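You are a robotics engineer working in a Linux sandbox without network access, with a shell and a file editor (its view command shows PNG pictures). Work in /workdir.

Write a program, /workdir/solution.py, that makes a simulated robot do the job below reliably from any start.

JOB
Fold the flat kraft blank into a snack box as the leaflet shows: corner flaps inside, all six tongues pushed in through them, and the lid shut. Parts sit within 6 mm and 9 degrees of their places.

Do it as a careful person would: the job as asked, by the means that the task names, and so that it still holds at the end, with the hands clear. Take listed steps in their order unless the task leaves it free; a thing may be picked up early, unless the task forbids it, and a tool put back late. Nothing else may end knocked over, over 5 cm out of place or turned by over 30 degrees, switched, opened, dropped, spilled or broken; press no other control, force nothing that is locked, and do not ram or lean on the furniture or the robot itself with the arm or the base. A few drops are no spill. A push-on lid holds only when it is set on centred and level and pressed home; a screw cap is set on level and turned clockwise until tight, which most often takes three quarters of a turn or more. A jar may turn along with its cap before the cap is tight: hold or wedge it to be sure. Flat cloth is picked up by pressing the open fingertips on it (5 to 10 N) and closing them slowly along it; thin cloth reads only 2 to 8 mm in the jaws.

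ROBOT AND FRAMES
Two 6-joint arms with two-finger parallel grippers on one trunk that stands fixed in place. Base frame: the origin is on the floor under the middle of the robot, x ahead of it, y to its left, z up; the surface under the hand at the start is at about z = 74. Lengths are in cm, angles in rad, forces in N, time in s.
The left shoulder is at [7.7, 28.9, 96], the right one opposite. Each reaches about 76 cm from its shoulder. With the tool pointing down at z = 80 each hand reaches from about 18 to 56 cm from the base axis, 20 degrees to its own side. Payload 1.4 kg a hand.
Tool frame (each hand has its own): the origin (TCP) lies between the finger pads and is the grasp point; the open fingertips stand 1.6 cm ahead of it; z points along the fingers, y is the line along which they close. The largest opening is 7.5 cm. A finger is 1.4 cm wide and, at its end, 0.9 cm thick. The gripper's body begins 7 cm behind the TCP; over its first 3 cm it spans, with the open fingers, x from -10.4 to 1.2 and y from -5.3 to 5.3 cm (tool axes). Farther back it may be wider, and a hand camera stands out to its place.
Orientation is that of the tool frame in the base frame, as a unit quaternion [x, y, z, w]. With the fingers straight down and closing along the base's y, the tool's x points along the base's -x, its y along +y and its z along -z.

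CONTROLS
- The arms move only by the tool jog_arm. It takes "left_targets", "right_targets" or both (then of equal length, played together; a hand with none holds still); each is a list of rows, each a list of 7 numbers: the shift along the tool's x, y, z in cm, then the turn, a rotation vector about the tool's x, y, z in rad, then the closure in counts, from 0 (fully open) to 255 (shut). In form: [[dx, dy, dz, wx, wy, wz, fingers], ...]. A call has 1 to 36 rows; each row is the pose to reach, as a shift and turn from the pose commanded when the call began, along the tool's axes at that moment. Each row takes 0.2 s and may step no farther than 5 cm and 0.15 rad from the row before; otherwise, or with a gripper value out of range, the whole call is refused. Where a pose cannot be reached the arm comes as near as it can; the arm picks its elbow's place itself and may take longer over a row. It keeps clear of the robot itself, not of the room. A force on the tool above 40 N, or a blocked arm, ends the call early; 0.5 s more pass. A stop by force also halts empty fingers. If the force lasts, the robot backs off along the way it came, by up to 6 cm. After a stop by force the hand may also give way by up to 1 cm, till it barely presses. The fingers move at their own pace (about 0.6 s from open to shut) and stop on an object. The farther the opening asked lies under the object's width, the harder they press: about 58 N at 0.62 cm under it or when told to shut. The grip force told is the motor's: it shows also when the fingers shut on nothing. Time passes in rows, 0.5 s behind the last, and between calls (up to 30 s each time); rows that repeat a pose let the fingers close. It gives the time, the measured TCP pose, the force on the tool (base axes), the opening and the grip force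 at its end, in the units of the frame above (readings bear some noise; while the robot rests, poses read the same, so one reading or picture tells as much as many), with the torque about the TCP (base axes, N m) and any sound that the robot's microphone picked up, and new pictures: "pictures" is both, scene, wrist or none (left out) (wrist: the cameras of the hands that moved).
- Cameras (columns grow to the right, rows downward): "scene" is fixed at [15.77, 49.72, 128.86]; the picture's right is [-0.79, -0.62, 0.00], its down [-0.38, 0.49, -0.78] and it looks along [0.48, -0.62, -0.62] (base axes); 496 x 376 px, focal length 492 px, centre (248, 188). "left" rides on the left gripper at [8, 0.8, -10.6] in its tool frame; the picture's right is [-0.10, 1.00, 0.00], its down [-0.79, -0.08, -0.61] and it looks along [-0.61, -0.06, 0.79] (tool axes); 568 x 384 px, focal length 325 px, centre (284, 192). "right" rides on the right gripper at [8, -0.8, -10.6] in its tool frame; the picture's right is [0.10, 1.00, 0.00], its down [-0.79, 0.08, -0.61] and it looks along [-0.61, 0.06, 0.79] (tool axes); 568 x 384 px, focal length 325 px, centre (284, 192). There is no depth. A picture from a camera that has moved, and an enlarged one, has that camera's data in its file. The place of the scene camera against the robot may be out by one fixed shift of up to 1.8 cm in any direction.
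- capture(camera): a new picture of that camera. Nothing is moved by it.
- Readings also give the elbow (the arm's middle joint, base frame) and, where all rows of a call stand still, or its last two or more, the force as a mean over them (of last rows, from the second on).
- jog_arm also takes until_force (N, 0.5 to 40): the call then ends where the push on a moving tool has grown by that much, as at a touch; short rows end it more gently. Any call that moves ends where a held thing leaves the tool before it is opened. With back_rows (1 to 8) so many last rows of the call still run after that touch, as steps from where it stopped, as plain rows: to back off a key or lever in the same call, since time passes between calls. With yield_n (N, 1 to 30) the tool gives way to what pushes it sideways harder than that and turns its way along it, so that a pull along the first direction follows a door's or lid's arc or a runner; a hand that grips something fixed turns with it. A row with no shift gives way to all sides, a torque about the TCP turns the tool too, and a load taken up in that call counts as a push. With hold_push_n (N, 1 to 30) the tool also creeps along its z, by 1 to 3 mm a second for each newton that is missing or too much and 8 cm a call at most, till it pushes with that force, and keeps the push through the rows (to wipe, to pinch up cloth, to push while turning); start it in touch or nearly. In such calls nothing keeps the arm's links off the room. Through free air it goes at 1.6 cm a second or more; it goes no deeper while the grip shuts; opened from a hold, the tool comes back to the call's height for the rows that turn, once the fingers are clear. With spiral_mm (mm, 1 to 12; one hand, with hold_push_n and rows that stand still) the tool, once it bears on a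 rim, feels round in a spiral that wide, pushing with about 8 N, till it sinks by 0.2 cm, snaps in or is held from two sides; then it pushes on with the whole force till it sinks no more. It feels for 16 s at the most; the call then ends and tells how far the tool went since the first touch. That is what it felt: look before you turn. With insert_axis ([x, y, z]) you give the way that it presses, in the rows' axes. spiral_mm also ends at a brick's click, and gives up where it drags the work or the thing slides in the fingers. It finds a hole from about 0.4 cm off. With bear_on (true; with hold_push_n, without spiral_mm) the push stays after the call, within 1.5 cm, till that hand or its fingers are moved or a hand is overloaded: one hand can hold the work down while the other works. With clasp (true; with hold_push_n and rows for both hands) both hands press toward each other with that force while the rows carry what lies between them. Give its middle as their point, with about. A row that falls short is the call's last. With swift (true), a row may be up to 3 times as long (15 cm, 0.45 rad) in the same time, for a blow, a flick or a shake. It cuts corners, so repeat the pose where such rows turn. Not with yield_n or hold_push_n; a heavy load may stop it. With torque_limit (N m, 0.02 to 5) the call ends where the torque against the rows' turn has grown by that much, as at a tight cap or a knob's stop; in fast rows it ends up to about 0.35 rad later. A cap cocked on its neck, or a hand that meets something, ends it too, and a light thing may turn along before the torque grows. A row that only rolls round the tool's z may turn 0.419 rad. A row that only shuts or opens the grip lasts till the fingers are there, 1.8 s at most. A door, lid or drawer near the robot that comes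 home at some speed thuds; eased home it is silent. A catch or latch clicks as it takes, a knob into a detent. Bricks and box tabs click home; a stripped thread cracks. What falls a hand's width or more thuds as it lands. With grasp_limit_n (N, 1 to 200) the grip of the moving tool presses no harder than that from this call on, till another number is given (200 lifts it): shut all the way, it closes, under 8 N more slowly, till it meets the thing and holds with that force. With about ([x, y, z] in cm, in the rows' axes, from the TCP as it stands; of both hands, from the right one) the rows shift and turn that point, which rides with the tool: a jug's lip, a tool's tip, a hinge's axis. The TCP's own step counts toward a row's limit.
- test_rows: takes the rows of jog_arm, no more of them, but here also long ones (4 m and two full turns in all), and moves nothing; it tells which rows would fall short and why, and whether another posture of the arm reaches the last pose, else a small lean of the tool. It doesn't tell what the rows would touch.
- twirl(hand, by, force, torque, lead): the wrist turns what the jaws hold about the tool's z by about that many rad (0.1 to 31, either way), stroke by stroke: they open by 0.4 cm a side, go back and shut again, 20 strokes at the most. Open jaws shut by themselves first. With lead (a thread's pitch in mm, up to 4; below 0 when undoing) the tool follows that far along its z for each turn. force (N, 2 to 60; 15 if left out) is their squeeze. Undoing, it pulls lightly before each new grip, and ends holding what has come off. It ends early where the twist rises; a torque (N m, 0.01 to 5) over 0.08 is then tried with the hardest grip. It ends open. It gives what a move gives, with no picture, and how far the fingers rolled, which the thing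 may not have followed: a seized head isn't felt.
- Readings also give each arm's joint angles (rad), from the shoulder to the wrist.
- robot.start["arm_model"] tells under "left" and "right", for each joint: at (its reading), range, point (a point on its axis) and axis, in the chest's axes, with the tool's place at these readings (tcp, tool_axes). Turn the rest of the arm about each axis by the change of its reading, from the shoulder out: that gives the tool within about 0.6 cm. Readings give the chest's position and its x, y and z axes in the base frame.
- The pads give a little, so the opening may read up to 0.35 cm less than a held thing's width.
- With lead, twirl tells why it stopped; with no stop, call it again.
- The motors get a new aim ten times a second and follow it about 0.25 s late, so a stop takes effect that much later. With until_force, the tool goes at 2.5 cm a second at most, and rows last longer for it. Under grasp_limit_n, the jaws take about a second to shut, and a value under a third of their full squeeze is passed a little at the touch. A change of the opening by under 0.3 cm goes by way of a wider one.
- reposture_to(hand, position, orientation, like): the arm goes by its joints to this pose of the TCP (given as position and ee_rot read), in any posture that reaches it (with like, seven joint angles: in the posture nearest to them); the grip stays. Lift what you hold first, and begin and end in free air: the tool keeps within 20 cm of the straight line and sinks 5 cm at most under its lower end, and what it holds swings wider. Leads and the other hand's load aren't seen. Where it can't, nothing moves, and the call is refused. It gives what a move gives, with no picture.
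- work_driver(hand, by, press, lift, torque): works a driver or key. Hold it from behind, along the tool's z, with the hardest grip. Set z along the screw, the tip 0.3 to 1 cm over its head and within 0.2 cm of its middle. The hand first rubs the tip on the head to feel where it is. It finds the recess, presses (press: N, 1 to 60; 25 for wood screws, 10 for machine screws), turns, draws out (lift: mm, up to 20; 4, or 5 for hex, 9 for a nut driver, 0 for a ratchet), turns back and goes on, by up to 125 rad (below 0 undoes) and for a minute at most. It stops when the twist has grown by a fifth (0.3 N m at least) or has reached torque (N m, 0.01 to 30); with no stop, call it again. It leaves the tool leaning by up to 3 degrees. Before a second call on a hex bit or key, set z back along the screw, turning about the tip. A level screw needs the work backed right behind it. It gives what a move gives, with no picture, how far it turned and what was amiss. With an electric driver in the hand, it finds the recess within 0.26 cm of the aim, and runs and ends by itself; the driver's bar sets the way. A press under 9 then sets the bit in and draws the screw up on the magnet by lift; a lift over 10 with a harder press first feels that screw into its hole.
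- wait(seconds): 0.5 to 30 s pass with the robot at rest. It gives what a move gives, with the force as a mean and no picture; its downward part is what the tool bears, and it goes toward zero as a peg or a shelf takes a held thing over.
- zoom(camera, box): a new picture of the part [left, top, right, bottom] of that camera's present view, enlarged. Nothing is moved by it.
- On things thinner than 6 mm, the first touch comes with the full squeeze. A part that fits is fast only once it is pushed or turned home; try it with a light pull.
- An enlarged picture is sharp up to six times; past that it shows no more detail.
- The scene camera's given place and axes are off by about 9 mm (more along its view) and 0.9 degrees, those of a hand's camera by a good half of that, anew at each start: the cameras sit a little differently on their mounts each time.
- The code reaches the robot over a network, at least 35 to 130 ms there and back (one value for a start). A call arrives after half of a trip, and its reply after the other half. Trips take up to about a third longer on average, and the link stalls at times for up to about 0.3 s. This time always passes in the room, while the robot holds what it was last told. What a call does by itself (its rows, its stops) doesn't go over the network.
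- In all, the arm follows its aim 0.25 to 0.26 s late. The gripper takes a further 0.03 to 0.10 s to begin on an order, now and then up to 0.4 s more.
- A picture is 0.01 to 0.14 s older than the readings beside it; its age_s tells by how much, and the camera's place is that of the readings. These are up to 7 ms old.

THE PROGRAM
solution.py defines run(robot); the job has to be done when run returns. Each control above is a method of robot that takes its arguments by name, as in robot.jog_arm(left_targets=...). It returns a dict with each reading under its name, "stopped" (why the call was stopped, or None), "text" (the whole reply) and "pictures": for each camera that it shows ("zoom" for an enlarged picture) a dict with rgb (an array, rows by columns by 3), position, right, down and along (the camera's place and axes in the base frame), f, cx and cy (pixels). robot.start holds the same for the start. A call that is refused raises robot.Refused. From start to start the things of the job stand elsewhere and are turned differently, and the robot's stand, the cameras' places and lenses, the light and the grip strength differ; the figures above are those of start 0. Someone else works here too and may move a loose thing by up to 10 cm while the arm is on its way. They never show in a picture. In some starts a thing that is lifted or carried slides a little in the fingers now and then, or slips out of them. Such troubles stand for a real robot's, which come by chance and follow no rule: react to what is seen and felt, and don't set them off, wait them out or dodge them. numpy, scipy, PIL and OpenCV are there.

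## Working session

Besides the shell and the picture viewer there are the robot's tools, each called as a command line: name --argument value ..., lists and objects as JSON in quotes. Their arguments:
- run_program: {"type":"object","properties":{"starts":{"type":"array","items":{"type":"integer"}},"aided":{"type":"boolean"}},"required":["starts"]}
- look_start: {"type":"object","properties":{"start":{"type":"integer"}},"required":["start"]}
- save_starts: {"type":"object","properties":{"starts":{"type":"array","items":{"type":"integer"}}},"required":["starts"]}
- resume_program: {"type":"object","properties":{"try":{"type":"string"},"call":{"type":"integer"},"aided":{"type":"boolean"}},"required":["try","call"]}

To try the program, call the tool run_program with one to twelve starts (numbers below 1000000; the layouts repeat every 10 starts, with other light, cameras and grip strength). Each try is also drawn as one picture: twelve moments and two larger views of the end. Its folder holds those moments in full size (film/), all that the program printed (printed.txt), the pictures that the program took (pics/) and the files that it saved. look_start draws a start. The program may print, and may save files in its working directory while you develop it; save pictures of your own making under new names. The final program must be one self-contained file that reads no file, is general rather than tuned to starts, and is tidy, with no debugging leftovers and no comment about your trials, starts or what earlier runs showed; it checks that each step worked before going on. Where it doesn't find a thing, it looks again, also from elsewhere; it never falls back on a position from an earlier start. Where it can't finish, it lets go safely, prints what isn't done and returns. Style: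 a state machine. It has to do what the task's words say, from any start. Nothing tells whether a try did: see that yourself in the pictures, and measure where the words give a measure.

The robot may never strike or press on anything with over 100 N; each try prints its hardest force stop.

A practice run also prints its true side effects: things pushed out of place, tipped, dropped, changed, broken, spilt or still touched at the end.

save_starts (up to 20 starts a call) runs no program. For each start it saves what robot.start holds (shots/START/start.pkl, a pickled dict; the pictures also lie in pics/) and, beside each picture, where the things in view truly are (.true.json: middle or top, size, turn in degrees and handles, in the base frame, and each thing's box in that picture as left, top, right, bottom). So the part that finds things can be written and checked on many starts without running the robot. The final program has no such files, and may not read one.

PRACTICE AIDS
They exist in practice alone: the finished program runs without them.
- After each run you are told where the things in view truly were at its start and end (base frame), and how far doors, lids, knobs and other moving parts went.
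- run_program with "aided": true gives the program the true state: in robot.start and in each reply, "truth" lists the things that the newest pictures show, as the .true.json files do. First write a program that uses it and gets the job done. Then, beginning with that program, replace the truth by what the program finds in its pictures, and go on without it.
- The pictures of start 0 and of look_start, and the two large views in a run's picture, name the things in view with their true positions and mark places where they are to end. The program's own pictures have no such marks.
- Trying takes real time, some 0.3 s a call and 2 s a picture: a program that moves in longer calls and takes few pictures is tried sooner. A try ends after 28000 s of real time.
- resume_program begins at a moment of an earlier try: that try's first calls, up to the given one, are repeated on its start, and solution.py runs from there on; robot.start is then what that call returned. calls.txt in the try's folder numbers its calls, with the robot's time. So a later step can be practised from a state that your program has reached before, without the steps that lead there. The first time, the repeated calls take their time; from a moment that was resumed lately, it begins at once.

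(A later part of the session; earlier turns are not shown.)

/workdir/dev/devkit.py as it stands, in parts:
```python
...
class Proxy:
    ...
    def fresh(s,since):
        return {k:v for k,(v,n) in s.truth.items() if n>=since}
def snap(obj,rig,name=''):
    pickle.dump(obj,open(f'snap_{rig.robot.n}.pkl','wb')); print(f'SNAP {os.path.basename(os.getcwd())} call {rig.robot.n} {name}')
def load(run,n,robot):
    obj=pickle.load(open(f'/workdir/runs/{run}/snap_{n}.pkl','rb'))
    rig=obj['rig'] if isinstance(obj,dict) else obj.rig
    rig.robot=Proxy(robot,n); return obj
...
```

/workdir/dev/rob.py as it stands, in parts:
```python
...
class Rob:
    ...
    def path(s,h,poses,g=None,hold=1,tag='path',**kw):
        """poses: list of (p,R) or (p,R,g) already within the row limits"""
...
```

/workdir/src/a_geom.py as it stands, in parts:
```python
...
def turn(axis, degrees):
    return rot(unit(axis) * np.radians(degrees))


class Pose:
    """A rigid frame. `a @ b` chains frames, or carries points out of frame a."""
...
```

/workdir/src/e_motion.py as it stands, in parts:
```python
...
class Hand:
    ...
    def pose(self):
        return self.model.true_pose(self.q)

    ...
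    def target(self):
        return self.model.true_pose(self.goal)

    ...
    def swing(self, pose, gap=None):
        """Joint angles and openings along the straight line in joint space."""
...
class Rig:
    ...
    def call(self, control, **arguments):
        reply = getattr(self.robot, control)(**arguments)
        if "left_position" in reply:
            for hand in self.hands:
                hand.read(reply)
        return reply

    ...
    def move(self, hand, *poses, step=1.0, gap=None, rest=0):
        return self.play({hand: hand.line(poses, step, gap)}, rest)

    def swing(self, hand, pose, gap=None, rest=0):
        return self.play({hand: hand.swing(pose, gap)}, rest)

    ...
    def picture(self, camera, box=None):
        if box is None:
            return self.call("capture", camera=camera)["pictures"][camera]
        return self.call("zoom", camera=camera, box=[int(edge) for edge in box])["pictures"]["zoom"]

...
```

```bash
cd /workdir; cat src/d_vision.py src/e_motion.py src/f_calib.py
```

```text
from c_card import *  # DEV

# ---------------------------------------------------------------- seeing

DARK = 80  # Nothing but the robot is darker than this.


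def stated_pose(picture):
    u, _, v = np.linalg.svd(np.c_[picture["right"], picture["down"], picture["along"]])
    return Pose(picture["position"], u @ v)


class View:
    """A picture and the pose of its camera."""

    def __init__(self, picture, pose):
        self.rgb, self.pose, self.prior = picture["rgb"], pose, pose
        self.f, self.centre = picture["f"], vec(picture["cx"], picture["cy"]) - 0.5
        self.size = vec(*self.rgb.shape[1::-1])
        self.tone = np.log(self.rgb.astype("f4") + 12)

    def project(self, points):
        """Pixels, and the points in the camera's axes."""
        seen = (points - self.pose.p) @ self.pose.R
        return self.centre + self.f * seen[..., :2] / np.maximum(seen[..., 2:], 1), seen

    def inside(self, pixels, seen, border=3):
        return np.all((pixels > border) & (pixels < self.size - 1 - border), -1) & (seen[..., 2] > 2)

    def lines(self, card):
        """Of the card's edge points that face this camera: number, place, pixel, direction, place in the camera."""
        points, ways = card.edge_points()
        index = np.flatnonzero(~card.hides(self.pose.p, points))
        pixels, seen = self.project(points[index])
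        along = self.project(points[index] + 0.05 * ways[index])[0] - pixels
        return index, points[index], pixels, along / (np.linalg.norm(along, axis=1)[:, None] + 1e-9), seen

    def read(self, image, pixels):
        return cv2.remap(image, pixels[..., 0].astype("f4"), pixels[..., 1].astype("f4"),
                         cv2.INTER_LINEAR, borderMode=cv2.BORDER_REPLICATE)

    def edge_field(self, blur):
        """The direction of the edges at each pixel, as the cosine and sine of twice its angle."""
        smooth = cv2.GaussianBlur(self.tone, (0, 0), 1.2)
        gx, gy = cv2.Sobel(smooth, cv2.CV_32F, 1, 0) / 8, cv2.Sobel(smooth, cv2.CV_32F, 0, 1) / 8
        xx, yy, xy = (gx * gx).sum(2), (gy * gy).sum(2), (gx * gy).sum(2)
        field = np.stack([yy - xx, -2 * xy], -1) / (xx + yy + 2e-4)[..., None]
        field[cv2.dilate((self.rgb.max(2) < DARK).astype("u1"), np.ones((5, 5))) > 0] = 0
        return cv2.GaussianBlur(field, (0, 0), blur) - cv2.GaussianBlur(field, (0, 0), 5 * blur)

    def align(self, card, reach=60):
        """Turn and shift the camera so that the card's lines lie roughly on those of the picture."""
        half = reach // 2
        field = cv2.resize(self.edge_field(1.5), None, fx=0.5, fy=0.5, interpolation=cv2.INTER_AREA)
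        shape, field = field.shape, np.pad(field, ((half, half), (half, half), (0, 0)))
        _, _, pixels, along, seen = self.lines(card)
        angle, best = np.arctan2(along[:, 1], along[:, 0]), (-np.inf,)
        for roll in np.radians(np.arange(-7.5, 7.6, 1.5)):
            for scale in (0.94, 0.97, 1, 1.03, 1.06):
                moved = (pixels - self.centre) @ rot(Z * roll)[:2, :2].T * scale + self.centre
                ok = self.inside(moved, seen)
                cells, twice = (moved[ok] / 2).astype(int), 2 * (angle[ok] + roll)
                stencil = np.zeros(shape, "f4")
                np.add.at(stencil, (cells[:, 1], cells[:, 0]), np.c_[np.cos(twice), np.sin(twice)])
                _, score, _, (u, v) = cv2.minMaxLoc(cv2.matchTemplate(field, stencil, cv2.TM_CCORR))
                best = max(best, (score, roll, scale, 2 * (u - half), 2 * (v - half)))
        _, roll, scale, du, dv = best
        self.pose = self.pose @ Pose(R=rot(vec(dv / self.f, -du / self.f, -roll)))
        self.pose = self.pose.backed(np.median(seen[:, 2]) * (1 / scale - 1))

    def match(self, card, reach):
        """Look across each line of the card for the picture's edge, within reach pixels."""
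        lines = self.lines(card)
        index, points, pixels, along, seen = (item[self.inside(lines[2], lines[4])] for item in lines)
        if not len(index):
            return None
        across, steps = np.c_[-along[:, 1], along[:, 0]], np.arange(-reach - 4, reach + 4.01, 0.5)
        rays = pixels[:, None] + steps[:, None] * across[:, None]
        profile = sum(self.read(self.tone, rays + k * along[:, None]) for k in (-1.5, 0, 1.5)) / 3
        dark = maximum_filter1d(profile.max(2) < np.log(DARK + 12), 9, axis=1)
        step = 2 * np.linalg.norm(gaussian_filter1d(profile, 1.6, axis=1, order=1), axis=2)
        groove = 12 * gaussian_filter1d(profile.mean(2), 2.4, axis=1, order=2)
        strength = np.where((EDGE_KIND[index] == RIM)[:, None], step, groove)
        before, at, after, steps = strength[:, :-2], strength[:, 1:-1], strength[:, 2:], steps[1:-1]
        peak = (at > before) & (at >= after) & (at > 0.008) & ~dark[:, 1:-1] & (np.abs(steps) <= reach)
        trust = np.where(peak, at / (np.abs(at) + 0.03), 0)
        pick = np.arange(len(index)), (trust * np.exp(-0.85 * (steps / reach) ** 2)).argmax(1)
        bend = np.minimum(before[pick] - 2 * at[pick] + after[pick], -1e-9)
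        offset = steps[pick[1]] + 0.5 * np.clip(0.5 * (before[pick] - after[pick]) / bend, -0.5, 0.5)
        slope = np.c_[across, -(across * seen[:, :2]).sum(1) / seen[:, 2]] * self.f / seen[:, 2:]
        return dict(index=index, points=points, slope=slope @ self.pose.R.T, offset=offset, trust=trust[pick],
                    open=~dark[:, dark.shape[1] // 2], scale=self.f / seen[:, 2])


class Fit:
    """Fits the card's pose and creases, and the cameras' poses, to the edges in some views.

    Each is held to its first value within a spread: cm and degrees for poses, degrees for creases."""

    def __init__(self, card, views, pose_spread, crease_spread, view_spread, reaches=(10, 7, 5, 3, 3, 2)):
        self.prior, self.card, self.views = card, card, views
        in_radians = vec(1, 1, 1, *np.radians([1, 1, 1]))
        spread = np.r_[vec(*pose_spread) * in_radians, np.radians([crease_spread.get(n, 0) for n in NAMES]),
                       np.tile(vec(*view_spread) * in_radians, len(views))]
        self.weight = 1 / np.maximum(spread, 1e-5) ** 2
        for reach in reaches:
            self.step(reach)
        self.matches = [view.match(self.card, 2) for view in views]

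    def drift(self):
        def apart(now, then):
            return np.r_[now.p - then.p, rotvec(now.R @ then.R.T)]
        return np.concatenate([apart(self.card.pose, self.prior.pose),
                               np.radians([self.card.angles[n] - self.prior.angles[n] for n in NAMES])]
                              + [apart(view.pose, view.prior) for view in self.views])

    def step(self, reach):
        card, first = self.card, 6 + len(NAMES)
        pivots, axes = (np.array([card.creases[name][k] for name in NAMES]) for k in (0, 1))
        blocks = [np.zeros((0, len(self.weight) + 3))]
        for k, view in enumerate(self.views):
            found = view.match(card, reach)
            if found is None:
                continue
            slope, points = found["slope"], found["points"]
            rows = np.zeros((len(slope), len(self.weight)))
            rows[:, :6] = np.c_[slope, np.cross(points - card.pose.p, slope)]
            rows[:, 6:first] = ((np.cross(points, slope) @ axes.T - slope @ np.cross(axes, pivots).T)
                                * MOVED_BY[EDGE_PART[found["index"]]])
            rows[:, first + 6 * k:first + 6 * k + 6] = -np.c_[slope, np.cross(points - view.pose.p, slope)]
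            noise = np.hypot(max(0.35 * reach, 0.6), 0.025 * found["scale"])
            blocks.append(np.c_[rows, found["offset"], found["trust"], noise])
        table = np.vstack(blocks)
        rows, (offset, trust, noise) = table[:, :-3], table[:, -3:].T
        drift, change = self.drift(), np.zeros(len(self.weight))
        for _ in range(5):
            weight = 0.25 * trust / (noise ** 2 + 2 * (offset - rows @ change) ** 2)
            self.information = rows.T @ (rows * weight[:, None]) + np.diag(self.weight)
            change = np.linalg.solve(self.information, rows.T @ (weight * offset) - self.weight * drift)
        self.card = Card(Pose(card.pose.p + change[:3], rot(change[3:6]) @ card.pose.R),
                         {n: card.angles[n] + np.degrees(d) for n, d in zip(NAMES, change[6:first])})
        for view, d in zip(self.views, change[first:].reshape(-1, 6)):
            view.pose = Pose(view.pose.p + d[:3], rot(d[3:]) @ view.pose.R)

    def support(self, names=NAMES):
        """How many of the edge points of these parts lie on an edge, and how many are in open view."""
        hits = shown = 0
        for found in filter(None, self.matches):
            mine = np.isin(EDGE_PART[found["index"]], [NAMES.index(name) for name in names]) & found["open"]
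            hits += np.sum(mine & (found["trust"] > 0) & (np.abs(found["offset"]) < 0.8 + 0.03 * found["scale"]))
            shown += np.sum(mine)
        return int(hits), int(shown)
from d_vision import *  # DEV

# ---------------------------------------------------------------- moving

SHUT, OPEN, WIDEST = 0.0, 7.5, 7.5
FRICTION = vec(2, 5.5, 3.5, 4.5, 3.5, 3.3) / 1000  # How far each joint trails its command, in rad.


class Trouble(Exception):
    """A step did not go as planned."""


class Hand:
    """One arm: its model, what it was last told and what it last read."""

    def __init__(self, name, reply):
        self.name, self.model = name, ArmModel(1 if name == "left" else -1)
        self.read(reply)
        self.resync()
        self.gap = OPEN

    def read(self, reply):
        self.reading = Pose(reply[self.name + "_position"],
                            Rotation.from_quat(reply[self.name + "_ee_rot"]).as_matrix())
        q = np.delete(vec(*reply[self.name + "_joint angles"]), 2)
        pose, points, axes = self.model.forward(q)
        tcp = pose.backed(TIP).p
        slopes = np.cross(axes, tcp - points).T
        self.q = q + slopes.T @ np.linalg.solve(slopes @ slopes.T + 100 * np.eye(3), self.reading.p - tcp)
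        self.opening, self.force = reply[self.name + "_opening"], vec(*reply[self.name + "_force"])

    def resync(self):
        self.sent, self.goal, self.trim = self.reading, self.q, np.zeros(6)

    @property
    def pose(self):
        return self.model.true_pose(self.q)

    @property
    def target(self):
        return self.model.true_pose(self.goal)

    def joints_for(self, pose):
        q = self.model.joints_for(pose)
        if q is None:
            raise Trouble(f"the {self.name} hand cannot reach {pose.p.round(1)}")
        return q

    def row(self, q, gap):
        """Take the next aim, led by what friction holds back. Gives the TCP's pose and the closure."""
        moving = np.clip(np.abs(q - self.goal) / FRICTION, 0, 1)
        self.trim = self.trim + moving * (np.sign(q - self.goal) * FRICTION - self.trim)
        self.goal, self.gap = q, gap
        return self.model.forward(q + self.trim)[0].backed(TIP), 255 * (1 - gap / WIDEST)

    def line(self, poses, step=1.0, gap=None):
        """Joint angles and openings along straight lines through the poses."""
        track, last = [], self.target
        for pose in poses:
            shift, angle = last.gap(pose)
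            count = max(1, int(np.ceil(max(shift / step, angle / min(0.11, 0.1 * step)))))
            track += [self.joints_for(last.toward(pose, (k + 1) / count)) for k in range(count)]
            last = pose
        return [(q, self.gap if gap is None else gap) for q in track]

    def swing(self, pose, gap=None):
        """Joint angles and openings along the straight line in joint space."""
        end, count = self.joints_for(pose), 1
        while True:
            track = [self.goal + (end - self.goal) * k / count for k in range(count + 1)]
            poses = [self.model.forward(q)[0] for q in track]
            worst = max(max(shift / 3.2, angle / 0.125) for shift, angle in map(Pose.gap, poses, poses[1:]))
            if worst <= 1:
                return [(q, self.gap if gap is None else gap) for q in track[1:]]
            count = max(count + 1, int(count * worst))


class Rig:
    """The robot with its two hands and three cameras."""

    def __init__(self, robot):
        self.robot = robot
        self.left, self.right = self.hands = Hand("left", robot.start), Hand("right", robot.start)
        self.sounds = []
        for hand in self.hands:
            hand.model.mount = hand.reading.backed(-TIP).inv() @ stated_pose(robot.start["pictures"][hand.name])

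    def other(self, hand):
        return self.right if hand is self.left else self.left

    def call(self, control, **arguments):
        reply = getattr(self.robot, control)(**arguments)
        if "left_position" in reply:
            for hand in self.hands:
                hand.read(reply)
        return reply

    def play(self, tracks, rest=0, **options):
        """Run the hands along their tracks together. A shorter track waits at its end."""
        count = max(map(len, tracks.values())) + rest
        for first in range(0, count, 36):
            targets = {}
            for hand, track in tracks.items():
                back, rows = hand.sent.inv(), []
                for k in range(first, min(first + 36, count)):
                    hand.sent, closure = hand.row(*track[min(k, len(track) - 1)])
                    shift = back @ hand.sent
                    rows.append([*map(float, shift.p), *map(float, rotvec(shift.R)), int(round(closure))])
                targets[hand.name + "_targets"] = rows
            reply = self.call("jog_arm", **targets, **options)
            if reply["stopped"] or "out of reach" in reply["text"]:
                for hand in tracks:
                    hand.resync()
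                raise Trouble(f"a move ended early: {reply['stopped'] or reply['text']}")
        return reply

    def move(self, hand, *poses, step=1.0, gap=None, rest=0):
        return self.play({hand: hand.line(poses, step, gap)}, rest)

    def swing(self, hand, pose, gap=None, rest=0):
        return self.play({hand: hand.swing(pose, gap)}, rest)

    def grip(self, hand, gap, **options):
        return self.play({hand: [(hand.goal, gap)]}, 1, **options)

    def settle(self, hand, within=0.08, tries=3):
        """Lead the command until the hand has come to its goal."""
        for _ in range(tries):
            if np.linalg.norm(hand.target.p - hand.pose.p) < within:
                break
            hand.trim = np.clip(hand.trim + 0.9 * (hand.goal - hand.q), -0.03, 0.03)
            self.play({hand: [(hand.goal, hand.gap)]})

    def picture(self, camera, box=None):
        if box is None:
            return self.call("capture", camera=camera)["pictures"][camera]
        return self.call("zoom", camera=camera, box=[int(edge) for edge in box])["pictures"]["zoom"]

    def view(self, hand, box=None):
        return View(self.picture(hand.name, box), hand.model.camera(hand.q))
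from e_motion import *  # DEV

# ---------------------------------------------------------------- calibration

STILL = (0, 0, 0, 0, 0, 0)
FINGER_MARK = vec(0.55, 0.1, -0.1)  # The middle of a fingertip's outline, from the inner edge of its end.


def find_fingertip(view, guess):
    """The pixel in the middle of the last 3 mm of the dark finger whose tip is near the guess."""
    grey = cv2.GaussianBlur(view.rgb.max(2).astype("f4"), (0, 0), 1.0)
    threshold = (np.percentile(grey, 3) + np.percentile(grey, 70)) / 2
    count, labels, stats, _ = cv2.connectedComponentsWithStats((grey < min(threshold, 110)).astype("u1"))
    low = [k for k in range(1, count) if stats[k, 1] + stats[k, 3] == len(grey) and stats[k, 1] > 0]
    if not low:
        return None
    v, u = np.nonzero(labels == max(low, key=lambda k: stats[k, 4]))
    end = v < v.min() + 0.2 * view.f / guess[2]
    return vec(u[end].mean(), v[end].mean())


class Calibration:
    """Gathers what the hand cameras saw of the still blank and of their own fingers, and fits the arm models."""

    def __init__(self, hands, card):
        self.hands, self.card = hands, card
        self.sights, self.marks = [], []

    def add_sight(self, hand, view, first):
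        if first:
            view.align(self.card)
        view.prior = view.pose
        fit = Fit(self.card, [view], STILL, {}, (1, 1, 1, 3, 3, 3), (14, 10, 7, 5, 3, 3, 2, 2))
        hits, shown = fit.support()
        if hits < max(200, 0.65 * shown):
            return False
        self.sights.append((self.hands.index(hand), hand.q, self.card.pose.inv() @ view.pose))
        self.solve()
        return True

    def solve(self):
        size = len(CAL_MEAN)
        for _ in range(3):
            rows = [np.c_[np.diag(1 / np.tile(CAL_SPREAD, 2)), np.zeros((2 * size, 3))],
                    np.c_[np.zeros((3, 2 * size)), np.eye(3) / 100]]
            misses = [(CAL_MEAN - hand.model.cal) / CAL_SPREAD for hand in self.hands] + [np.zeros(3)]
            for k, q, seen in self.sights:
                model, seen = self.hands[k].model, self.card.pose @ seen
                camera, slopes = model.camera(q), np.zeros((6, 2 * size + 3))
                slopes[:, k * size:(k + 1) * size] = model.camera_slopes(q)
                slopes[:, -3:] = -np.c_[np.eye(6)[:, :2], np.r_[np.cross(Z, seen.p - self.card.pose.p), Z]]
                weigh = np.block([[np.eye(3) / 0.07, -skew(18 * seen.R[:, 2]) / 0.07],
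                                  [np.zeros((3, 3)), np.eye(3) / 0.0025]])
                rows.append(weigh @ slopes)
                misses.append(weigh @ np.r_[seen.p - camera.p, rotvec(seen.R @ camera.R.T)])
            for k, point, ray in self.marks:
                camera = self.hands[k].model.camera_in_hand()
                arm = point - camera.p
                seen = arm @ camera.R
                weigh = np.c_[np.eye(2), -seen[:2] / seen[2]] @ camera.R.T / 0.015
                slopes = np.zeros((2, 2 * size + 3))
                slopes[:, k * size + MOUNT.start:k * size + MOUNT.stop] = weigh @ np.c_[-np.eye(3), skew(arm)]
                rows.append(slopes)
                misses.append((ray * seen[2] - seen[:2]) / 0.015)
            change = np.linalg.lstsq(np.vstack(rows), np.concatenate(misses), rcond=None)[0]
            for k, hand in enumerate(self.hands):
                hand.model.cal += change[k * size:(k + 1) * size]
            pose = self.card.pose
            self.card = self.card.moved(Pose(pose.p + (*change[-3:-1], 0), rot(Z * change[-1]) @ pose.R))
        self.misses = misses[3:]
```

```bash
cd /workdir; ls pics start0 start0/pics runs/008_start7 runs/008_start7/film shots/7; cat shots/7/pics/000_scene.true.json | head -150
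```

```text
pics:

runs/008_start7:
calls.txt
film
film.png
pics
printed.txt
snap_70.pkl
solution.py

runs/008_start7/film:
00_0s.png
01_7s.png
02_20s.png
03_25s.png
04_43s.png
05_49s.png
06_64s.png
07_70s.png
08_80s.png
09_86s.png
10_99s.png
11_103s.png

shots/7:
pics
start.pkl

start0:
pics

start0/pics:
000_left.json
000_left.png
000_right.json
000_right.png
000_scene.json
000_scene.png
{"time_s": 0.0, "things": [{"name": "kraft snack box", "centre": [44.6, -4.2, 74.0], "size": [13.8, 11.4, 0.1], "yaw": -1.0, "tilt": 0, "foot_top_z": [74.0, 74.1], "box": [223, 184, 293, 223]}, {"name": "kraft snack box left back tongue", "centre": [33.1, 0.0, 75.0], "moves": "turns", "axis": [-0.03, -1.0, 0.0], "pivot": [32.4, 0.0, 75.2], "now": -0.0, "shut_open": [65.0, 0.0], "box": [299, 216, 307, 221]}, {"name": "kraft snack box left lid skirt", "centre": [36.1, 13.9, 74.3], "moves": "turns", "axis": [0.03, 1.0, 0.0], "pivot": [37.5, 14.1, 74.0], "now": 12.0, "shut_open": [90.0, 0.0], "box": [258, 242, 287, 281]}, {"name": "kraft snack box left back corner flap", "centre": [36.3, 4.5, 74.0], "handles": [[35.4, 3.9, 74.0]], "moves": "turns", "axis": [0.03, 1.0, 0.0], "pivot": [38.0, 4.8, 74.0], "now": 0.0, "shut_open": [90.0, 0.0], "box": [272, 223, 294, 243]}, {"name": "kraft snack box left lid tongue", "centre": [35.9, 17.7, 74.4], "moves": "turns", "axis": [-0.03, -1.0, 0.0], "pivot": [35.3, 17.7, 74.5], "now": -0.0, "shut_open": [36.0, 0.0]}, {"name": "kraft snack box left front corner flap", "centre": [34.7, -12.6, 74.7], "handles": [[32.9, -13.7, 74.9]], "moves": "turns", "axis": [0.03, 0.98, -0.21], "pivot": [37.6, -12.9, 74.7], "now": -0.0, "shut_open": [90.0, 0.0], "box": [293, 176, 321, 194]}, {"name": "kraft snack box left front tongue", "centre": [32.9, -7.8, 75.0], "moves":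 "turns", "axis": [-0.03, -1.0, 0.0], "pivot": [32.2, -7.8, 75.2], "now": -0.0, "shut_open": [65.0, 0.0], "box": [307, 196, 315, 201]}, {"name": "kraft snack box left lid corner flap", "centre": [36.1, 21.2, 74.3], "handles": [[35.0, 20.9, 74.3]], "moves": "turns", "axis": [0.03, 0.98, 0.21], "pivot": [37.8, 21.3, 74.4], "now": -0.0, "shut_open": [90.0, 0.0], "box": [252, 279, 274, 291]}, {"name": "kraft snack box left wall", "centre": [34.7, -4.0, 74.7], "moves": "turns", "axis": [0.03, 1.0, 0.0], "pivot": [37.7, -4.1, 74.0], "now": 11.9, "shut_open": [90.0, 0.0], "box": [281, 194, 319, 224]}, {"name": "kraft snack box front wall", "centre": [44.3, -13.0, 74.7], "moves": "turns", "axis": [-1.0, 0.03, 0.0], "pivot": [44.4, -9.9, 74.0], "now": 11.8, "shut_open": [90.0, 0.0], "box": [240, 166, 300, 194]}, {"name": "kraft snack box lid", "centre": [45.0, 13.7, 74.0], "moves": "turns", "axis": [1.0, -0.03, 0.0], "pivot": [44.9, 7.9, 74.0], "now": -0.0, "shut_open": [90.0, 0.0], "box": [189, 227, 275, 279]}, {"name": "kraft snack box back wall", "centre": [44.8, 4.7, 74.0], "moves": "turns", "axis": [1.0, -0.03, 0.0], "pivot": [44.7, 1.5, 74.0], "now": -0.0, "shut_open": [90.0, 0.0], "box": [213, 211, 280, 240]}, {"name": "large gold collar", "centre": [43.5, -30.0, 75.7], "size": [15.3, 15.3, 3.4], "yaw": -90.0, "tilt": 0, "foot_top_z": [74.0, 77.4], "box": [262, 126, 314, 164]}, {"name": "kraft snack box lid lip", "centre": [45.2, 21.0, 74.4], "moves": "turns", "axis": [1.0, -0.03, 0.0], "pivot": [45.2, 19.6, 74.0], "now": 12.0, "shut_open": [90.0, 0.0], "box": [182, 262, 257, 287]}, {"name": "kraft snack box right front corner flap", "centre": [54.0, -13.1, 74.7], "handles": [[55.8, -13.3, 74.7]], "moves": "turns", "axis": [-0.03, -0.98, 0.21], "pivot": [51.1, -13.2, 74.7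], "now": -0.0, "shut_open": [90.0, 0.0], "box": [222, 163, 248, 183]}, {"name": "kraft snack box right back corner flap", "centre": [53.2, 4.0, 74.0], "handles": [[54.2, 4.4, 74.0]], "moves": "turns", "axis": [-0.03, -1.0, 0.0], "pivot": [51.6, 4.4, 74.0], "now": 0.0, "shut_open": [90.0, 0.0], "box": [200, 208, 224, 227]}]}
```

View /workdir/runs/008_start7/film.png

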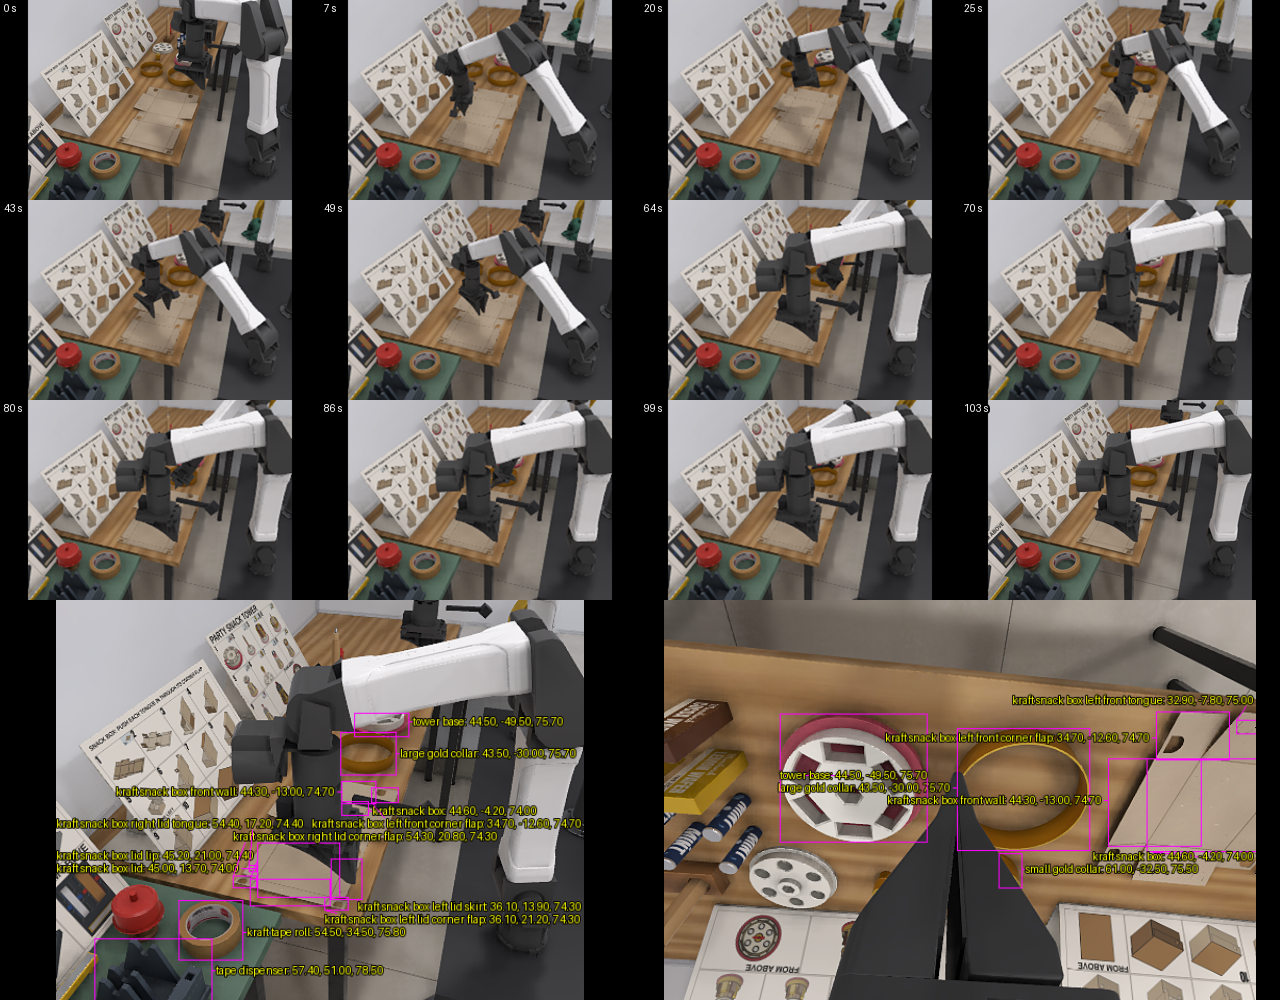

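```bash
cd /workdir; cat >> dev/devkit.py <<'EOF'
def tr(rig,*names,cams=('scene',)):
    n=rig.robot.n+1
    for c in cams: rig.picture(c)
    t=rig.robot.fresh(n)
    b=rig.robot.box
    return ' '.join(f'{k}={t.get(k,"?")}' for k in names)+(f" box={b[0]['centre']} {b[0]['yaw']} t{b[0]['tilt']}" if b and b[1]>=n else '')
EOF
cat > solution.py <<'EOF'
import sys,os,time
sys.path.insert(0,'/workdir/dev')
from devkit import *
from f_calib import *
def run(robot):
    o=load('008_start7',70,robot); rig,cal=o['rig'],o['cal']; card=cal.card; L,R=rig.hands; C=card.pose
    print(C.p)
    RL=C.R@aim((0,-.5,-.87),x=-X)
    rig.swing(L,Pose(C@[0,3.5,8],RL)); rig.move(L,Pose(C@[0,3.5,1],RL),rest=2); print('L',C.inv()@L.pose.p,L.force)
    for z in (.5,.2,0,-.3,-.6,-1,-1.5):
        rig.move(L,Pose(C@[0,3.5,z],RL),rest=2); print('L',z,C.inv()@L.pose.p,L.force)
    RR=C.R@aim((0,.72,-.69),x=-X)
    def at(a,r=5.3,off=.3):
        a=np.radians(a); p=vec(0,-5.7-r*np.cos(a)-off*np.sin(a),max(.3,r*np.sin(a)-off*np.cos(a)))
        return Pose(C@p,RR)
    rig.swing(R,Pose(C@[0,-14,8],RR)); rig.move(R,Pose(C@[0,-13.5,.3],RR),rest=1)
    print(tr(rig,'front'),C.inv()@R.pose.p)
    rig.move(R,at(0)); print(tr(rig,'front'),C.inv()@R.pose.p,R.force)
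    last=0
    for a in (20,40,60,75,90,105,120,135):
        rig.move(R,*[at(b) for b in np.arange(last,a+1,5)],rest=1); print('at',a,tr(rig,'front'),C.inv()@R.pose.p,R.force)
        last=max(0,a-70)
        rig.move(R,*[at(b) for b in np.arange(a,last-1,-5)],rest=1); print('  back',tr(rig,'front'))
    rig.call('wait',seconds=20); print('  later',tr(rig,'front'))
    snap(o,rig)
EOF
```

```text
(no output)
```

resume_program --try "008_start7" --call 70 --aided true

```text
start 7: the program ran to its end; ended at 202 s after 48 calls; force stops 0; side effects: kraft is still touched; kraft front is still touched; picture: runs/009_start7/film.png
truly, at the start (base frame, cm): kraft snack box middle [44.6, -4.2, 74.0], turned -1.0 degrees; kraft snack box left back tongue middle [33.1, 0.0, 75.0], turned to -0.0 degrees (shut 65.0, open 0.0); kraft snack box left lid skirt middle [36.1, 13.9, 74.3], turned to 12.0 degrees (shut 90.0, open 0.0); kraft snack box left back corner flap middle [36.3, 4.5, 74.0], turned to 0.0 degrees (shut 90.0, open 0.0); kraft snack box left lid tongue middle [35.9, 17.7, 74.4], turned to -0.0 degrees (shut 36.0, open 0.0); kraft snack box left front corner flap middle [34.7, -12.6, 74.7], turned to -0.0 degrees (shut 90.0, open 0.0); kraft snack box left front tongue middle [32.9, -7.8, 75.0], turned to -0.0 degrees (shut 65.0, open 0.0); kraft snack box left lid corner flap middle [36.1, 21.2, 74.3], turned to -0.0 degrees (shut 90.0, open 0.0); kraft snack box left wall middle [34.7, -4.0, 74.7], turned to 11.9 degrees (shut 90.0, open 0.0); kraft snack box front wall middle [44.3, -13.0, 74.7], turned to 11.8 degrees (shut 90.0, open 0.0); kraft snack box lid middle [45.0, 13.7, 74.0], turned to -0.0 degrees (shut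 90.0, open 0.0); kraft snack box back wall middle [44.8, 4.7, 74.0], turned to -0.0 degrees (shut 90.0, open 0.0); large gold collar middle [43.5, -30.0, 75.7], turned -90.0 degrees; kraft snack box lid lip middle [45.2, 21.0, 74.4], turned to 12.0 degrees (shut 90.0, open 0.0); kraft snack box right front corner flap middle [54.0, -13.1, 74.7], turned to -0.0 degrees (shut 90.0, open 0.0); kraft snack box right back corner flap middle [53.2, 4.0, 74.0], turned to 0.0 degrees (shut 90.0, open 0.0)
truly, at the end (base frame, cm): kraft snack box middle [44.7, -4.2, 74.0], turned -2.0 degrees; kraft snack box front wall middle [44.5, -10.9, 77.0], turned to 71.8 degrees (shut 90.0, open 0.0); kraft snack box back wall middle [45.0, 4.7, 74.1], turned to 0.1 degrees (shut 90.0, open 0.0); kraft snack box left back corner flap middle [36.5, 4.5, 74.1], turned to 0.1 degrees (shut 90.0, open 0.0); kraft snack box right back corner flap middle [53.4, 4.0, 74.1], turned to 0.1 degrees (shut 90.0, open 0.0); kraft snack box left front corner flap middle [34.9, -10.6, 76.8], turned to -1.5 degrees (shut 90.0, open 0.0); kraft snack box left wall middle [34.8, -4.0, 74.6], turned to 9.6 degrees (shut 90.0, open 0.0); kraft snack box right front corner flap middle [54.1, -11.2, 76.8], turned to -1.5 degrees (shut 90.0, open 0.0); kraft snack box right wall middle [54.6, -4.5, 74.6], turned to 9.6 degrees (shut 90.0, open 0.0); kraft snack box left back tongue middle [33.2, 0.0, 74.8], turned to -0.0 degrees (shut 65.0, open 0.0); kraft snack box right back tongue middle [56.4, -0.7, 74.8], turned to -0.0 degrees (shut 65.0, open 0.0); kraft snack box left front tongue middle [33.0, -7.8, 74.8], turned to -0.0 degrees (shut 65.0, open 0.0); kraft snack box lid middle [45.2, 13.7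, 74.1], turned to -0.2 degrees (shut 90.0, open 0.0); large gold collar middle [41.9, -28.7, 75.7], turned -105.0 degrees; kraft snack box left lid skirt middle [36.3, 14.0, 74.4], turned to 12.0 degrees (shut 90.0, open 0.0); kraft snack box right lid skirt middle [54.2, 13.4, 74.4], turned to 12.0 degrees (shut 90.0, open 0.0)
truly, parts that move: kraft snack box left back tongue turns from 65 (shut) to 0 (open) degrees: -0 at the start, -0 to -0 on the way, -0 at the end; kraft snack box left lid skirt turns from 90 (shut) to 0 (open) degrees: 12 at the start, 12 to 12 on the way, 12 at the end; kraft snack box left back corner flap turns from 90 (shut) to 0 (open) degrees: 0 at the start, 0 to 0.1 on the way, 0.1 at the end; kraft snack box left lid tongue turns from 36 (shut) to 0 (open) degrees: -0 at the start, -0 to -0 on the way, -0 at the end; kraft snack box left front corner flap turns from 90 (shut) to 0 (open) degrees: -0 at the start, -8.7 to -0 on the way, -1.5 at the end; kraft snack box left front tongue turns from 65 (shut) to 0 (open) degrees: -0 at the start, -0 to -0 on the way, -0 at the end; kraft snack box left lid corner flap turns from 90 (shut) to 0 (open) degrees: -0 at the start, -0 to -0 on the way, -0 at the end; kraft snack box left wall turns from 90 (shut) to 0 (open) degrees: 11.9 at the start, 8.5 to 11.9 on the way, 9.6 at the end
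[43.88 -3.71 74.05]
L [-0.08  3.31  0.97] [0.7 0.2 0.9]
L 0.5 [-0.08  3.35  0.55] [0.3 0.1 1.1]
L 0.2 [-0.1   3.35  0.39] [-0.9 -0.6  1.3]
L 0 [-0.1   3.34  0.37] [-0.7  0.1  1.9]
L -0.3 [-0.09  3.38  0.33] [-0.3  0.7  4.3]
L -0.6 [-0.1   3.36  0.29] [-0.8  0.3  4.3]
L -1 [-0.1   3.34  0.26] [-1.6  1.9  5.2]
L -1.5 [-0.15  3.27  0.17] [-8.3  6.1  8.5]
front=11.8 box=[44.6, -4.3, 74.0] -1.0 t0 [  0.21 -13.32   1.58]
front=10.5 box=[44.6, -4.3, 74.0] -1.0 t0 [  1.2  -11.61   1.42] [ 0.6 -4.5  4.5]
at 20 front=10.3 box=[44.6, -4.3, 74.0] -2.0 t0 [  0.9  -11.6    1.55] [ 2.9 -2.8 -0.8]
  back front=10.2 box=[44.6, -4.3, 74.0] -2.0 t0
at 40 front=23.4 box=[44.6, -4.2, 74.0] -2.0 t0 [  0.84 -11.01   2.96] [ 2.5 -4.  -1. ]
  back front=6.6 box=[44.6, -4.2, 74.0] -2.0 t0
at 60 front=40.6 box=[44.6, -4.2, 74.0] -2.0 t0 [ 0.71 -9.91  4.53] [ 1.2 -6.   3.8]
  back front=5.9 box=[44.6, -4.2, 74.0] -2.0 t0
at 75 front=62.1 box=[44.6, -4.2, 74.0] -2.0 t0 [ 0.68 -8.03  5.94] [ 0.3 -4.4  3.5]
  back front=7.0 box=[44.6, -4.2, 74.0] -2.0 t0
at 90 front=84.8 box=[44.6, -4.2, 74.0] -2.0 t0 [ 0.48 -5.75  6.72] [ 1.3 -0.8  3.1]
  back front=10.8 box=[44.6, -4.2, 74.0] -2.0 t0
at 105 front=101.2 box=[44.6, -4.2, 74.0] -2.0 t0 [ 0.42 -4.31  6.34] [-0.1 -0.1  2.2]
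  back front=42.8 box=[44.7, -4.2, 74.0] -2.0 t0
at 120 front=117.3 box=[44.7, -4.2, 74.0] -2.0 t0 [-0.01 -3.21  5.17] [-2.  -1.7  1.9]
  back front=58.8 box=[44.7, -4.2, 74.0] -2.0 t0
at 135 front=130.4 box=[44.7, -4.2, 74.0] -2.0 t0 [ 0.07 -2.33  4.07] [-1.9 -1.   1. ]
  back front=72.1 box=[44.7, -4.2, 74.0] -2.0 t0
  later front=71.8 box=[44.7, -4.2, 74.0] -2.0 t0
SNAP 009_start7 call 118
```

View /workdir/runs/009_start7/film.png

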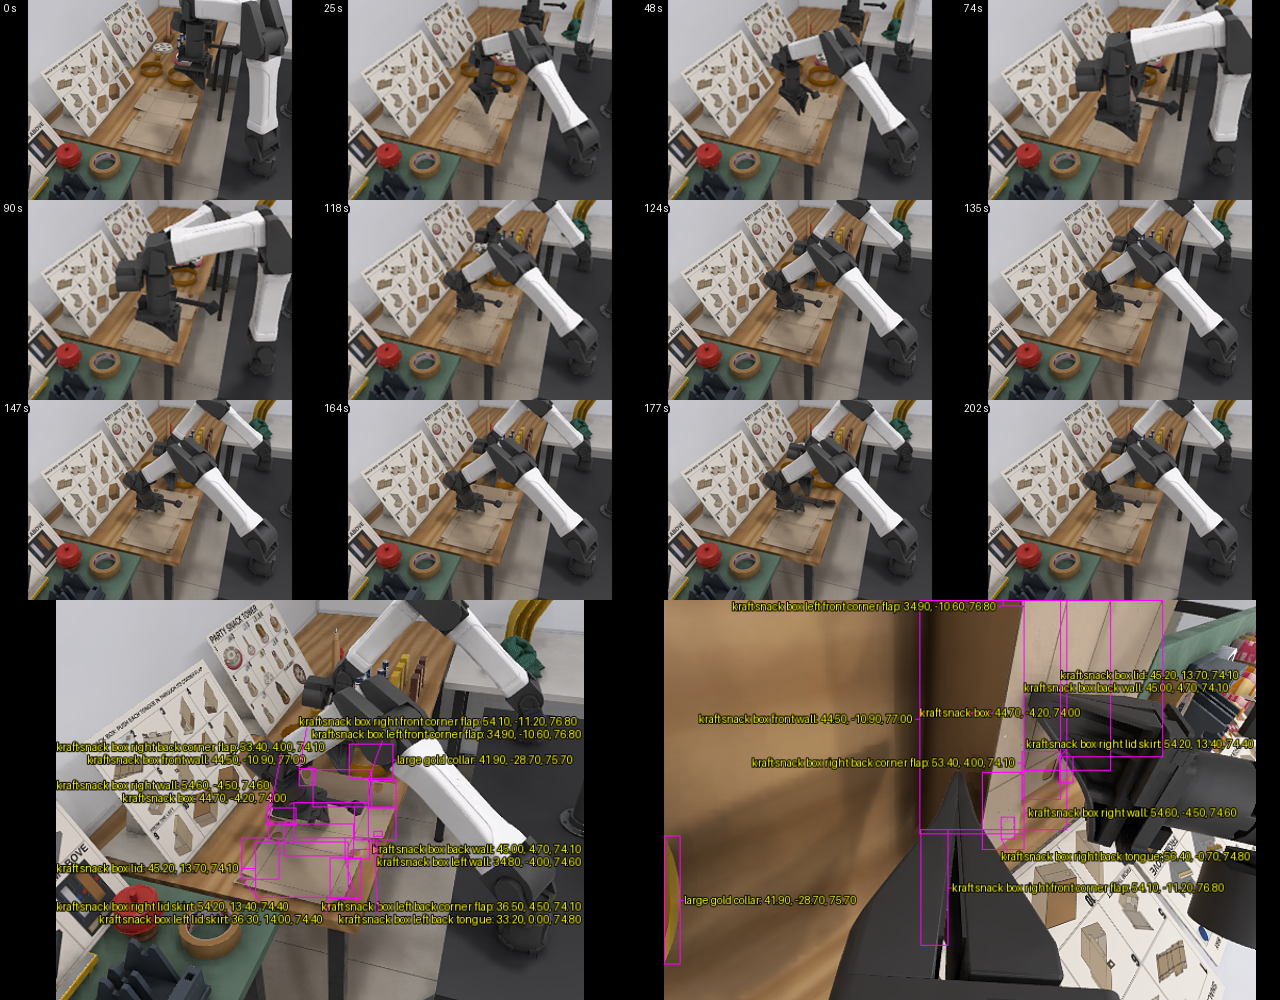

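```bash
cd /workdir; cat > solution.py <<'EOF'
import sys,os,time
sys.path.insert(0,'/workdir/dev')
from devkit import *
from f_calib import *
def run(robot):
    o=load('009_start7',118,robot); rig,cal=o['rig'],o['cal']; card=cal.card; L,R=rig.hands; C=card.pose
    C=Pose(C.p,turn(Z,-1)@C.R)
    def ang():
        n=rig.robot.n+1; rig.picture('scene'); t=rig.robot.fresh(n)
        if 'front' not in t: rig.picture('right'); t=rig.robot.fresh(n)
        return t.get('front',np.nan)
    def edge(a): return -5.7-6.3*np.cos(np.radians(a)),6.3*np.sin(np.radians(a))
    rig.move(R,Pose(C@[0,-10,8],R.target.R))
    for name,RR,y0,g in (('flat',aim(-Z,x=-X),-7.2,0),('straight',aim(-Z,x=Y),-7.4,0)):
        RR=C.R@RR
        rig.swing(R,Pose(C@[0,-10,7],RR),gap=g); rig.move(R,Pose(C@[0,-10,6.0],RR),Pose(C@[0,y0,6.0],RR),step=.5)
        for z in (6.0,5.75,5.5,5.25,5,4.5,4,3.5,3,2.5,2,1.5):
            rig.move(R,Pose(C@[0,y0,z],RR),rest=1); a=ang(); e=edge(a); p=R.pose.inv()@(C@[0,*e])
            print(name,z,a,p)
        rig.move(R,Pose(C@[0,-10,3],RR),Pose(C@[0,-10,8],RR)); print('rest',ang())
    RR=C.R@aim(-Z,x=-X)
    rig.swing(R,Pose(C@[0,-8.5,8],RR),gap=4); rig.move(R,Pose(C@[0,-8.5,5],RR))
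    for y in (-5.2,-4.8):
        rig.move(R,Pose(C@[0,y,5],RR),rest=1,step=.5); a=ang(); print('inner',a,R.pose.inv()@(C@[0,*edge(a)]),R.opening)
    rig.move(R,Pose(C@[0,-8.5,5],RR),Pose(C@[0,-8.5,8],RR))
    RR=C.R@aim((0,.72,-.69),x=-X)
    def at(a,r=5.0,off=.3):
        a=np.radians(a); p=vec(0,-5.7-r*np.cos(a)-off*np.sin(a),max(.3,r*np.sin(a)-off*np.cos(a)))
        return Pose(C@p,RR)
    rig.swing(R,at(55),gap=0)
    for a,w in ((120,0),(120,60),(120,0),(150,0),(150,0),(165,0)):
        rig.move(R,*[at(b) for b in np.arange(55,a+1,5)],rest=1)
        for _ in range(w//30): rig.call('wait',seconds=30)
        print('at',a,w,ang(),C.inv()@R.pose.p,R.force)
        rig.move(R,*[at(b) for b in np.arange(a,54,-5)],rest=1); print('  back',ang())
    snap(o,rig)
EOF
```

```text
(no output)
```

resume_program --try "009_start7" --call 118 --aided true

```text
start 7: the program ran to its end; ended at 373 s after 91 calls; force stops 0; side effects: kraft is still touched; kraft front is still touched; picture: runs/010_start7/film.png
truly, at the start (base frame, cm): kraft snack box middle [44.6, -4.2, 74.0], turned -1.0 degrees; kraft snack box left back tongue middle [33.1, 0.0, 75.0], turned to -0.0 degrees (shut 65.0, open 0.0); kraft snack box left lid skirt middle [36.1, 13.9, 74.3], turned to 12.0 degrees (shut 90.0, open 0.0); kraft snack box left back corner flap middle [36.3, 4.5, 74.0], turned to 0.0 degrees (shut 90.0, open 0.0); kraft snack box left lid tongue middle [35.9, 17.7, 74.4], turned to -0.0 degrees (shut 36.0, open 0.0); kraft snack box left front corner flap middle [34.7, -12.6, 74.7], turned to -0.0 degrees (shut 90.0, open 0.0); kraft snack box left front tongue middle [32.9, -7.8, 75.0], turned to -0.0 degrees (shut 65.0, open 0.0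); kraft snack box left lid corner flap middle [36.1, 21.2, 74.3], turned to -0.0 degrees (shut 90.0, open 0.0); kraft snack box left wall middle [34.7, -4.0, 74.7], turned to 11.9 degrees (shut 90.0, open 0.0); kraft snack box front wall middle [44.3, -13.0, 74.7], turned to 11.8 degrees (shut 90.0, open 0.0); kraft snack box lid middle [45.0, 13.7, 74.0], turned to -0.0 degrees (shut 90.0, open 0.0); kraft snack box back wall middle [44.8, 4.7, 74.0], turned to -0.0 degrees (shut 90.0, open 0.0); large gold collar middle [43.5, -30.0, 75.7], turned -90.0 degrees; kraft snack box lid lip middle [45.2, 21.0, 74.4], turned to 12.0 degrees (shut 90.0, open 0.0); kraft snack box right front corner flap middle [54.0, -13.1, 74.7], turned to -0.0 degrees (shut 90.0, open 0.0); kraft snack box right back corner flap middle [53.2, 4.0, 74.0], turned to 0.0 degrees (shut 90.0, open 0.0)
truly, at the end (base frame, cm): kraft snack box middle [44.8, -4.4, 74.0], turned -2.0 degrees; kraft snack box front wall middle [44.5, -12.4, 76.2], turned to 42.6 degrees (shut 90.0, open 0.0); kraft snack box back wall middle [45.0, 4.5, 74.1], turned to 0.1 degrees (shut 90.0, open 0.0); kraft snack box left back corner flap middle [36.6, 4.3, 74.1], turned to 0.2 degrees (shut 90.0, open 0.0); kraft snack box left front corner flap middle [34.9, -12.0, 76.0], turned to -0.8 degrees (shut 90.0, open 0.0); kraft snack box right back corner flap middle [53.5, 3.8, 74.1], turned to 0.1 degrees (shut 90.0, open 0.0); kraft snack box left wall middle [34.9, -4.1, 74.6], turned to 9.8 degrees (shut 90.0, open 0.0); kraft snack box right wall middle [54.6, -4.7, 74.6], turned to 9.8 degrees (shut 90.0, open 0.0); kraft snack box right front corner flap middle [54.1, -12.6, 76.0], turned to -0.8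 degrees (shut 90.0, open 0.0); kraft snack box left back tongue middle [33.3, -0.2, 74.9], turned to -0.0 degrees (shut 65.0, open 0.0); kraft snack box right back tongue middle [56.5, -0.9, 74.9], turned to -0.0 degrees (shut 65.0, open 0.0); kraft snack box right front tongue middle [56.2, -8.7, 74.9], turned to -0.0 degrees (shut 65.0, open 0.0); kraft snack box lid middle [45.3, 13.5, 74.1], turned to -0.2 degrees (shut 90.0, open 0.0); large gold collar middle [41.7, -28.6, 75.7], turned -106.0 degrees; kraft snack box left lid skirt middle [36.4, 13.8, 74.4], turned to 12.0 degrees (shut 90.0, open 0.0); kraft snack box right lid skirt middle [54.3, 13.2, 74.4], turned to 12.0 degrees (shut 90.0, open 0.0)
truly, parts that move: kraft snack box left back tongue turns from 65 (shut) to 0 (open) degrees: -0 at the start, -0 to -0 on the way, -0 at the end; kraft snack box left lid skirt turns from 90 (shut) to 0 (open) degrees: 12 at the start, 12 to 12 on the way, 12 at the end; kraft snack box left back corner flap turns from 90 (shut) to 0 (open) degrees: 0 at the start, 0 to 0.2 on the way, 0.2 at the end; kraft snack box left lid tongue turns from 36 (shut) to 0 (open) degrees: -0 at the start, -0 to -0 on the way, -0 at the end; kraft snack box left front corner flap turns from 90 (shut) to 0 (open) degrees: -0 at the start, -8.7 to -0 on the way, -0.8 at the end; kraft snack box left front tongue turns from 65 (shut) to 0 (open) degrees: -0 at the start, -0 to -0 on the way, -0 at the end; kraft snack box left lid corner flap turns from 90 (shut) to 0 (open) degrees: -0 at the start, -0 to -0 on the way, -0 at the end; kraft snack box left wall turns from 90 (shut) to 0 (open) degrees: 11.9 at the start, 8.5 to 11.9 on the way, 9.8 at the end
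flat 6.0 67.6 [ 0.11 -0.97  0.21]
flat 5.75 67.6 [ 0.09 -0.98 -0.07]
flat 5.5 67.2 [-0.04 -1.03 -0.34]
flat 5.25 66.6 [-0.03 -1.08 -0.45]
flat 5 65.8 [-0.05 -1.13 -0.65]
flat 4.5 63.7 [-0.03 -1.36 -1.08]
flat 4 61.3 [-0.05 -1.61 -1.41]
flat 3.5 58.0 [-0.07 -1.9  -1.72]
flat 3 54.2 [-0.03 -2.28 -2.02]
flat 2.5 49.8 [-0.03 -2.67 -2.19]
flat 2 43.0 [-0.11 -3.19 -2.24]
flat 1.5 35.3 [-0.1  -3.71 -2.06]
rest 49.9
straight 6.0 49.9 [-2.32  0.04  1.2 ]
straight 5.75 49.9 [-2.31  0.05  0.85]
straight 5.5 49.9 [-2.33 -0.02  0.61]
straight 5.25 49.9 [-2.34 -0.01  0.44]
straight 5 49.9 [-2.32  0.    0.19]
straight 4.5 49.9 [-2.33 -0.03 -0.38]
straight 4 49.9 [-2.43 -0.17 -0.75]
straight 3.5 48.6 [-2.45 -0.04 -1.2 ]
straight 3 43.7 [-2.9  -0.17 -1.19]
straight 2.5 37.4 [-3.32 -0.1  -1.27]
straight 2 34.0 [-3.53 -0.14 -1.41]
straight 1.5 29.5 [-3.76 -0.11 -1.52]
rest 47.6
inner 47.6 [ 0.08 -4.75  0.47] 4.01
inner 47.6 [ 0.13 -5.1   0.41] 4.01
at 120 0 47.6 [ 0.1  -3.48  4.55] [-1.7 -1.4  0.5]
  back 42.4
at 120 60 47.6 [ 0.16 -3.36  4.54] [-0.4 -0.5  0.7]
  back 43.8
at 120 0 47.6 [ 0.12 -3.43  4.51] [-2.8 -0.7  1.1]
  back 43.5
at 150 0 47.6 [ 0.3  -1.57  2.96] [3.9 1.1 0.2]
  back 43.0
at 150 0 47.6 [-0.02 -1.51  2.92] [-1.4 -0.1  1.5]
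  back 44.2
at 165 0 47.0 [ 0.11 -1.2   2.21] [-3.8 -3.1  5.1]
  back 42.6
SNAP 010_start7 call 209
```

```bash
cd /workdir; cat > solution.py <<'EOF'
import sys,os,time
sys.path.insert(0,'/workdir/dev')
from devkit import *
from f_calib import *
def run(robot):
    o=load('009_start7',118,robot); rig,cal=o['rig'],o['cal']; card=cal.card; L,R=rig.hands; C=card.pose
    C=Pose(C.p,turn(Z,-1)@C.R)
    def ang():
        n=rig.robot.n+1; rig.picture('scene'); t=rig.robot.fresh(n)
        if 'front' not in t: rig.picture('right'); t=rig.robot.fresh(n)
        return t.get('front',np.nan)
    def edge(a): return -5.7-6.3*np.cos(np.radians(a)),6.3*np.sin(np.radians(a))
    print(ang()); rig.move(R,Pose(C@[0,-11,6],R.target.R));  rig.move(R,Pose(C@[0,-11,9],R.target.R)); print(ang())
    for name,RR,y0,g in (('flat',aim(-Z,x=-X),-7.5,0),('straight',aim(-Z,x=Y),-7.5,0),('inner',aim(-Z,x=-X),-5.3,3)):
        RR=C.R@RR
        rig.swing(R,Pose(C@[0,-11 if not g else -8,8],RR),gap=g); rig.move(R,Pose(C@[0,-11 if not g else -8,5.8],RR),Pose(C@[0,y0,5.8],RR),step=.5)
        for z in (5.9,5.6,5.3,5,4.5,4,3.5,3,2.5,2)[:3 if g else 10 if name=='flat' else 5]:
            rig.move(R,Pose(C@[0,y0,z],RR),rest=1); a=ang(); e=edge(a); p=R.pose.inv()@(C@[0,*e])
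            print(name,z,a,p,R.opening)
        rig.move(R,Pose(C@[0,-10 if not g else -8,4],RR),Pose(C@[0,-11 if not g else -8,8],RR)); print('rest',ang())
    RR=C.R@aim((0,.72,-.69),x=-X)
    def at(a,r=5.0,off=.3):
        a=np.radians(a); p=vec(0,-5.7-r*np.cos(a)-off*np.sin(a),max(.3,r*np.sin(a)-off*np.cos(a)))
        return Pose(C@p,RR)
    rig.swing(R,Pose(C@[0,-11,8],RR),gap=0); rig.move(R,Pose(C@[0,-11,4],RR),at(55))
    for a,w in ((115,0),(115,60),(115,0),(150,0),(150,0),(165,0)):
        rig.move(R,*[at(b) for b in np.arange(55,a+1,5)],rest=1)
        for _ in range(w//30): rig.call('wait',seconds=30)
        print('at',a,w,ang(),C.inv()@R.pose.p,R.force)
        rig.move(R,*[at(b) for b in np.arange(a,54,-5)],rest=1); print('  back',ang())
    for _ in range(3): rig.call('wait',seconds=30); print(ang())
    snap(o,rig)
EOF
```

```text
(no output)
```

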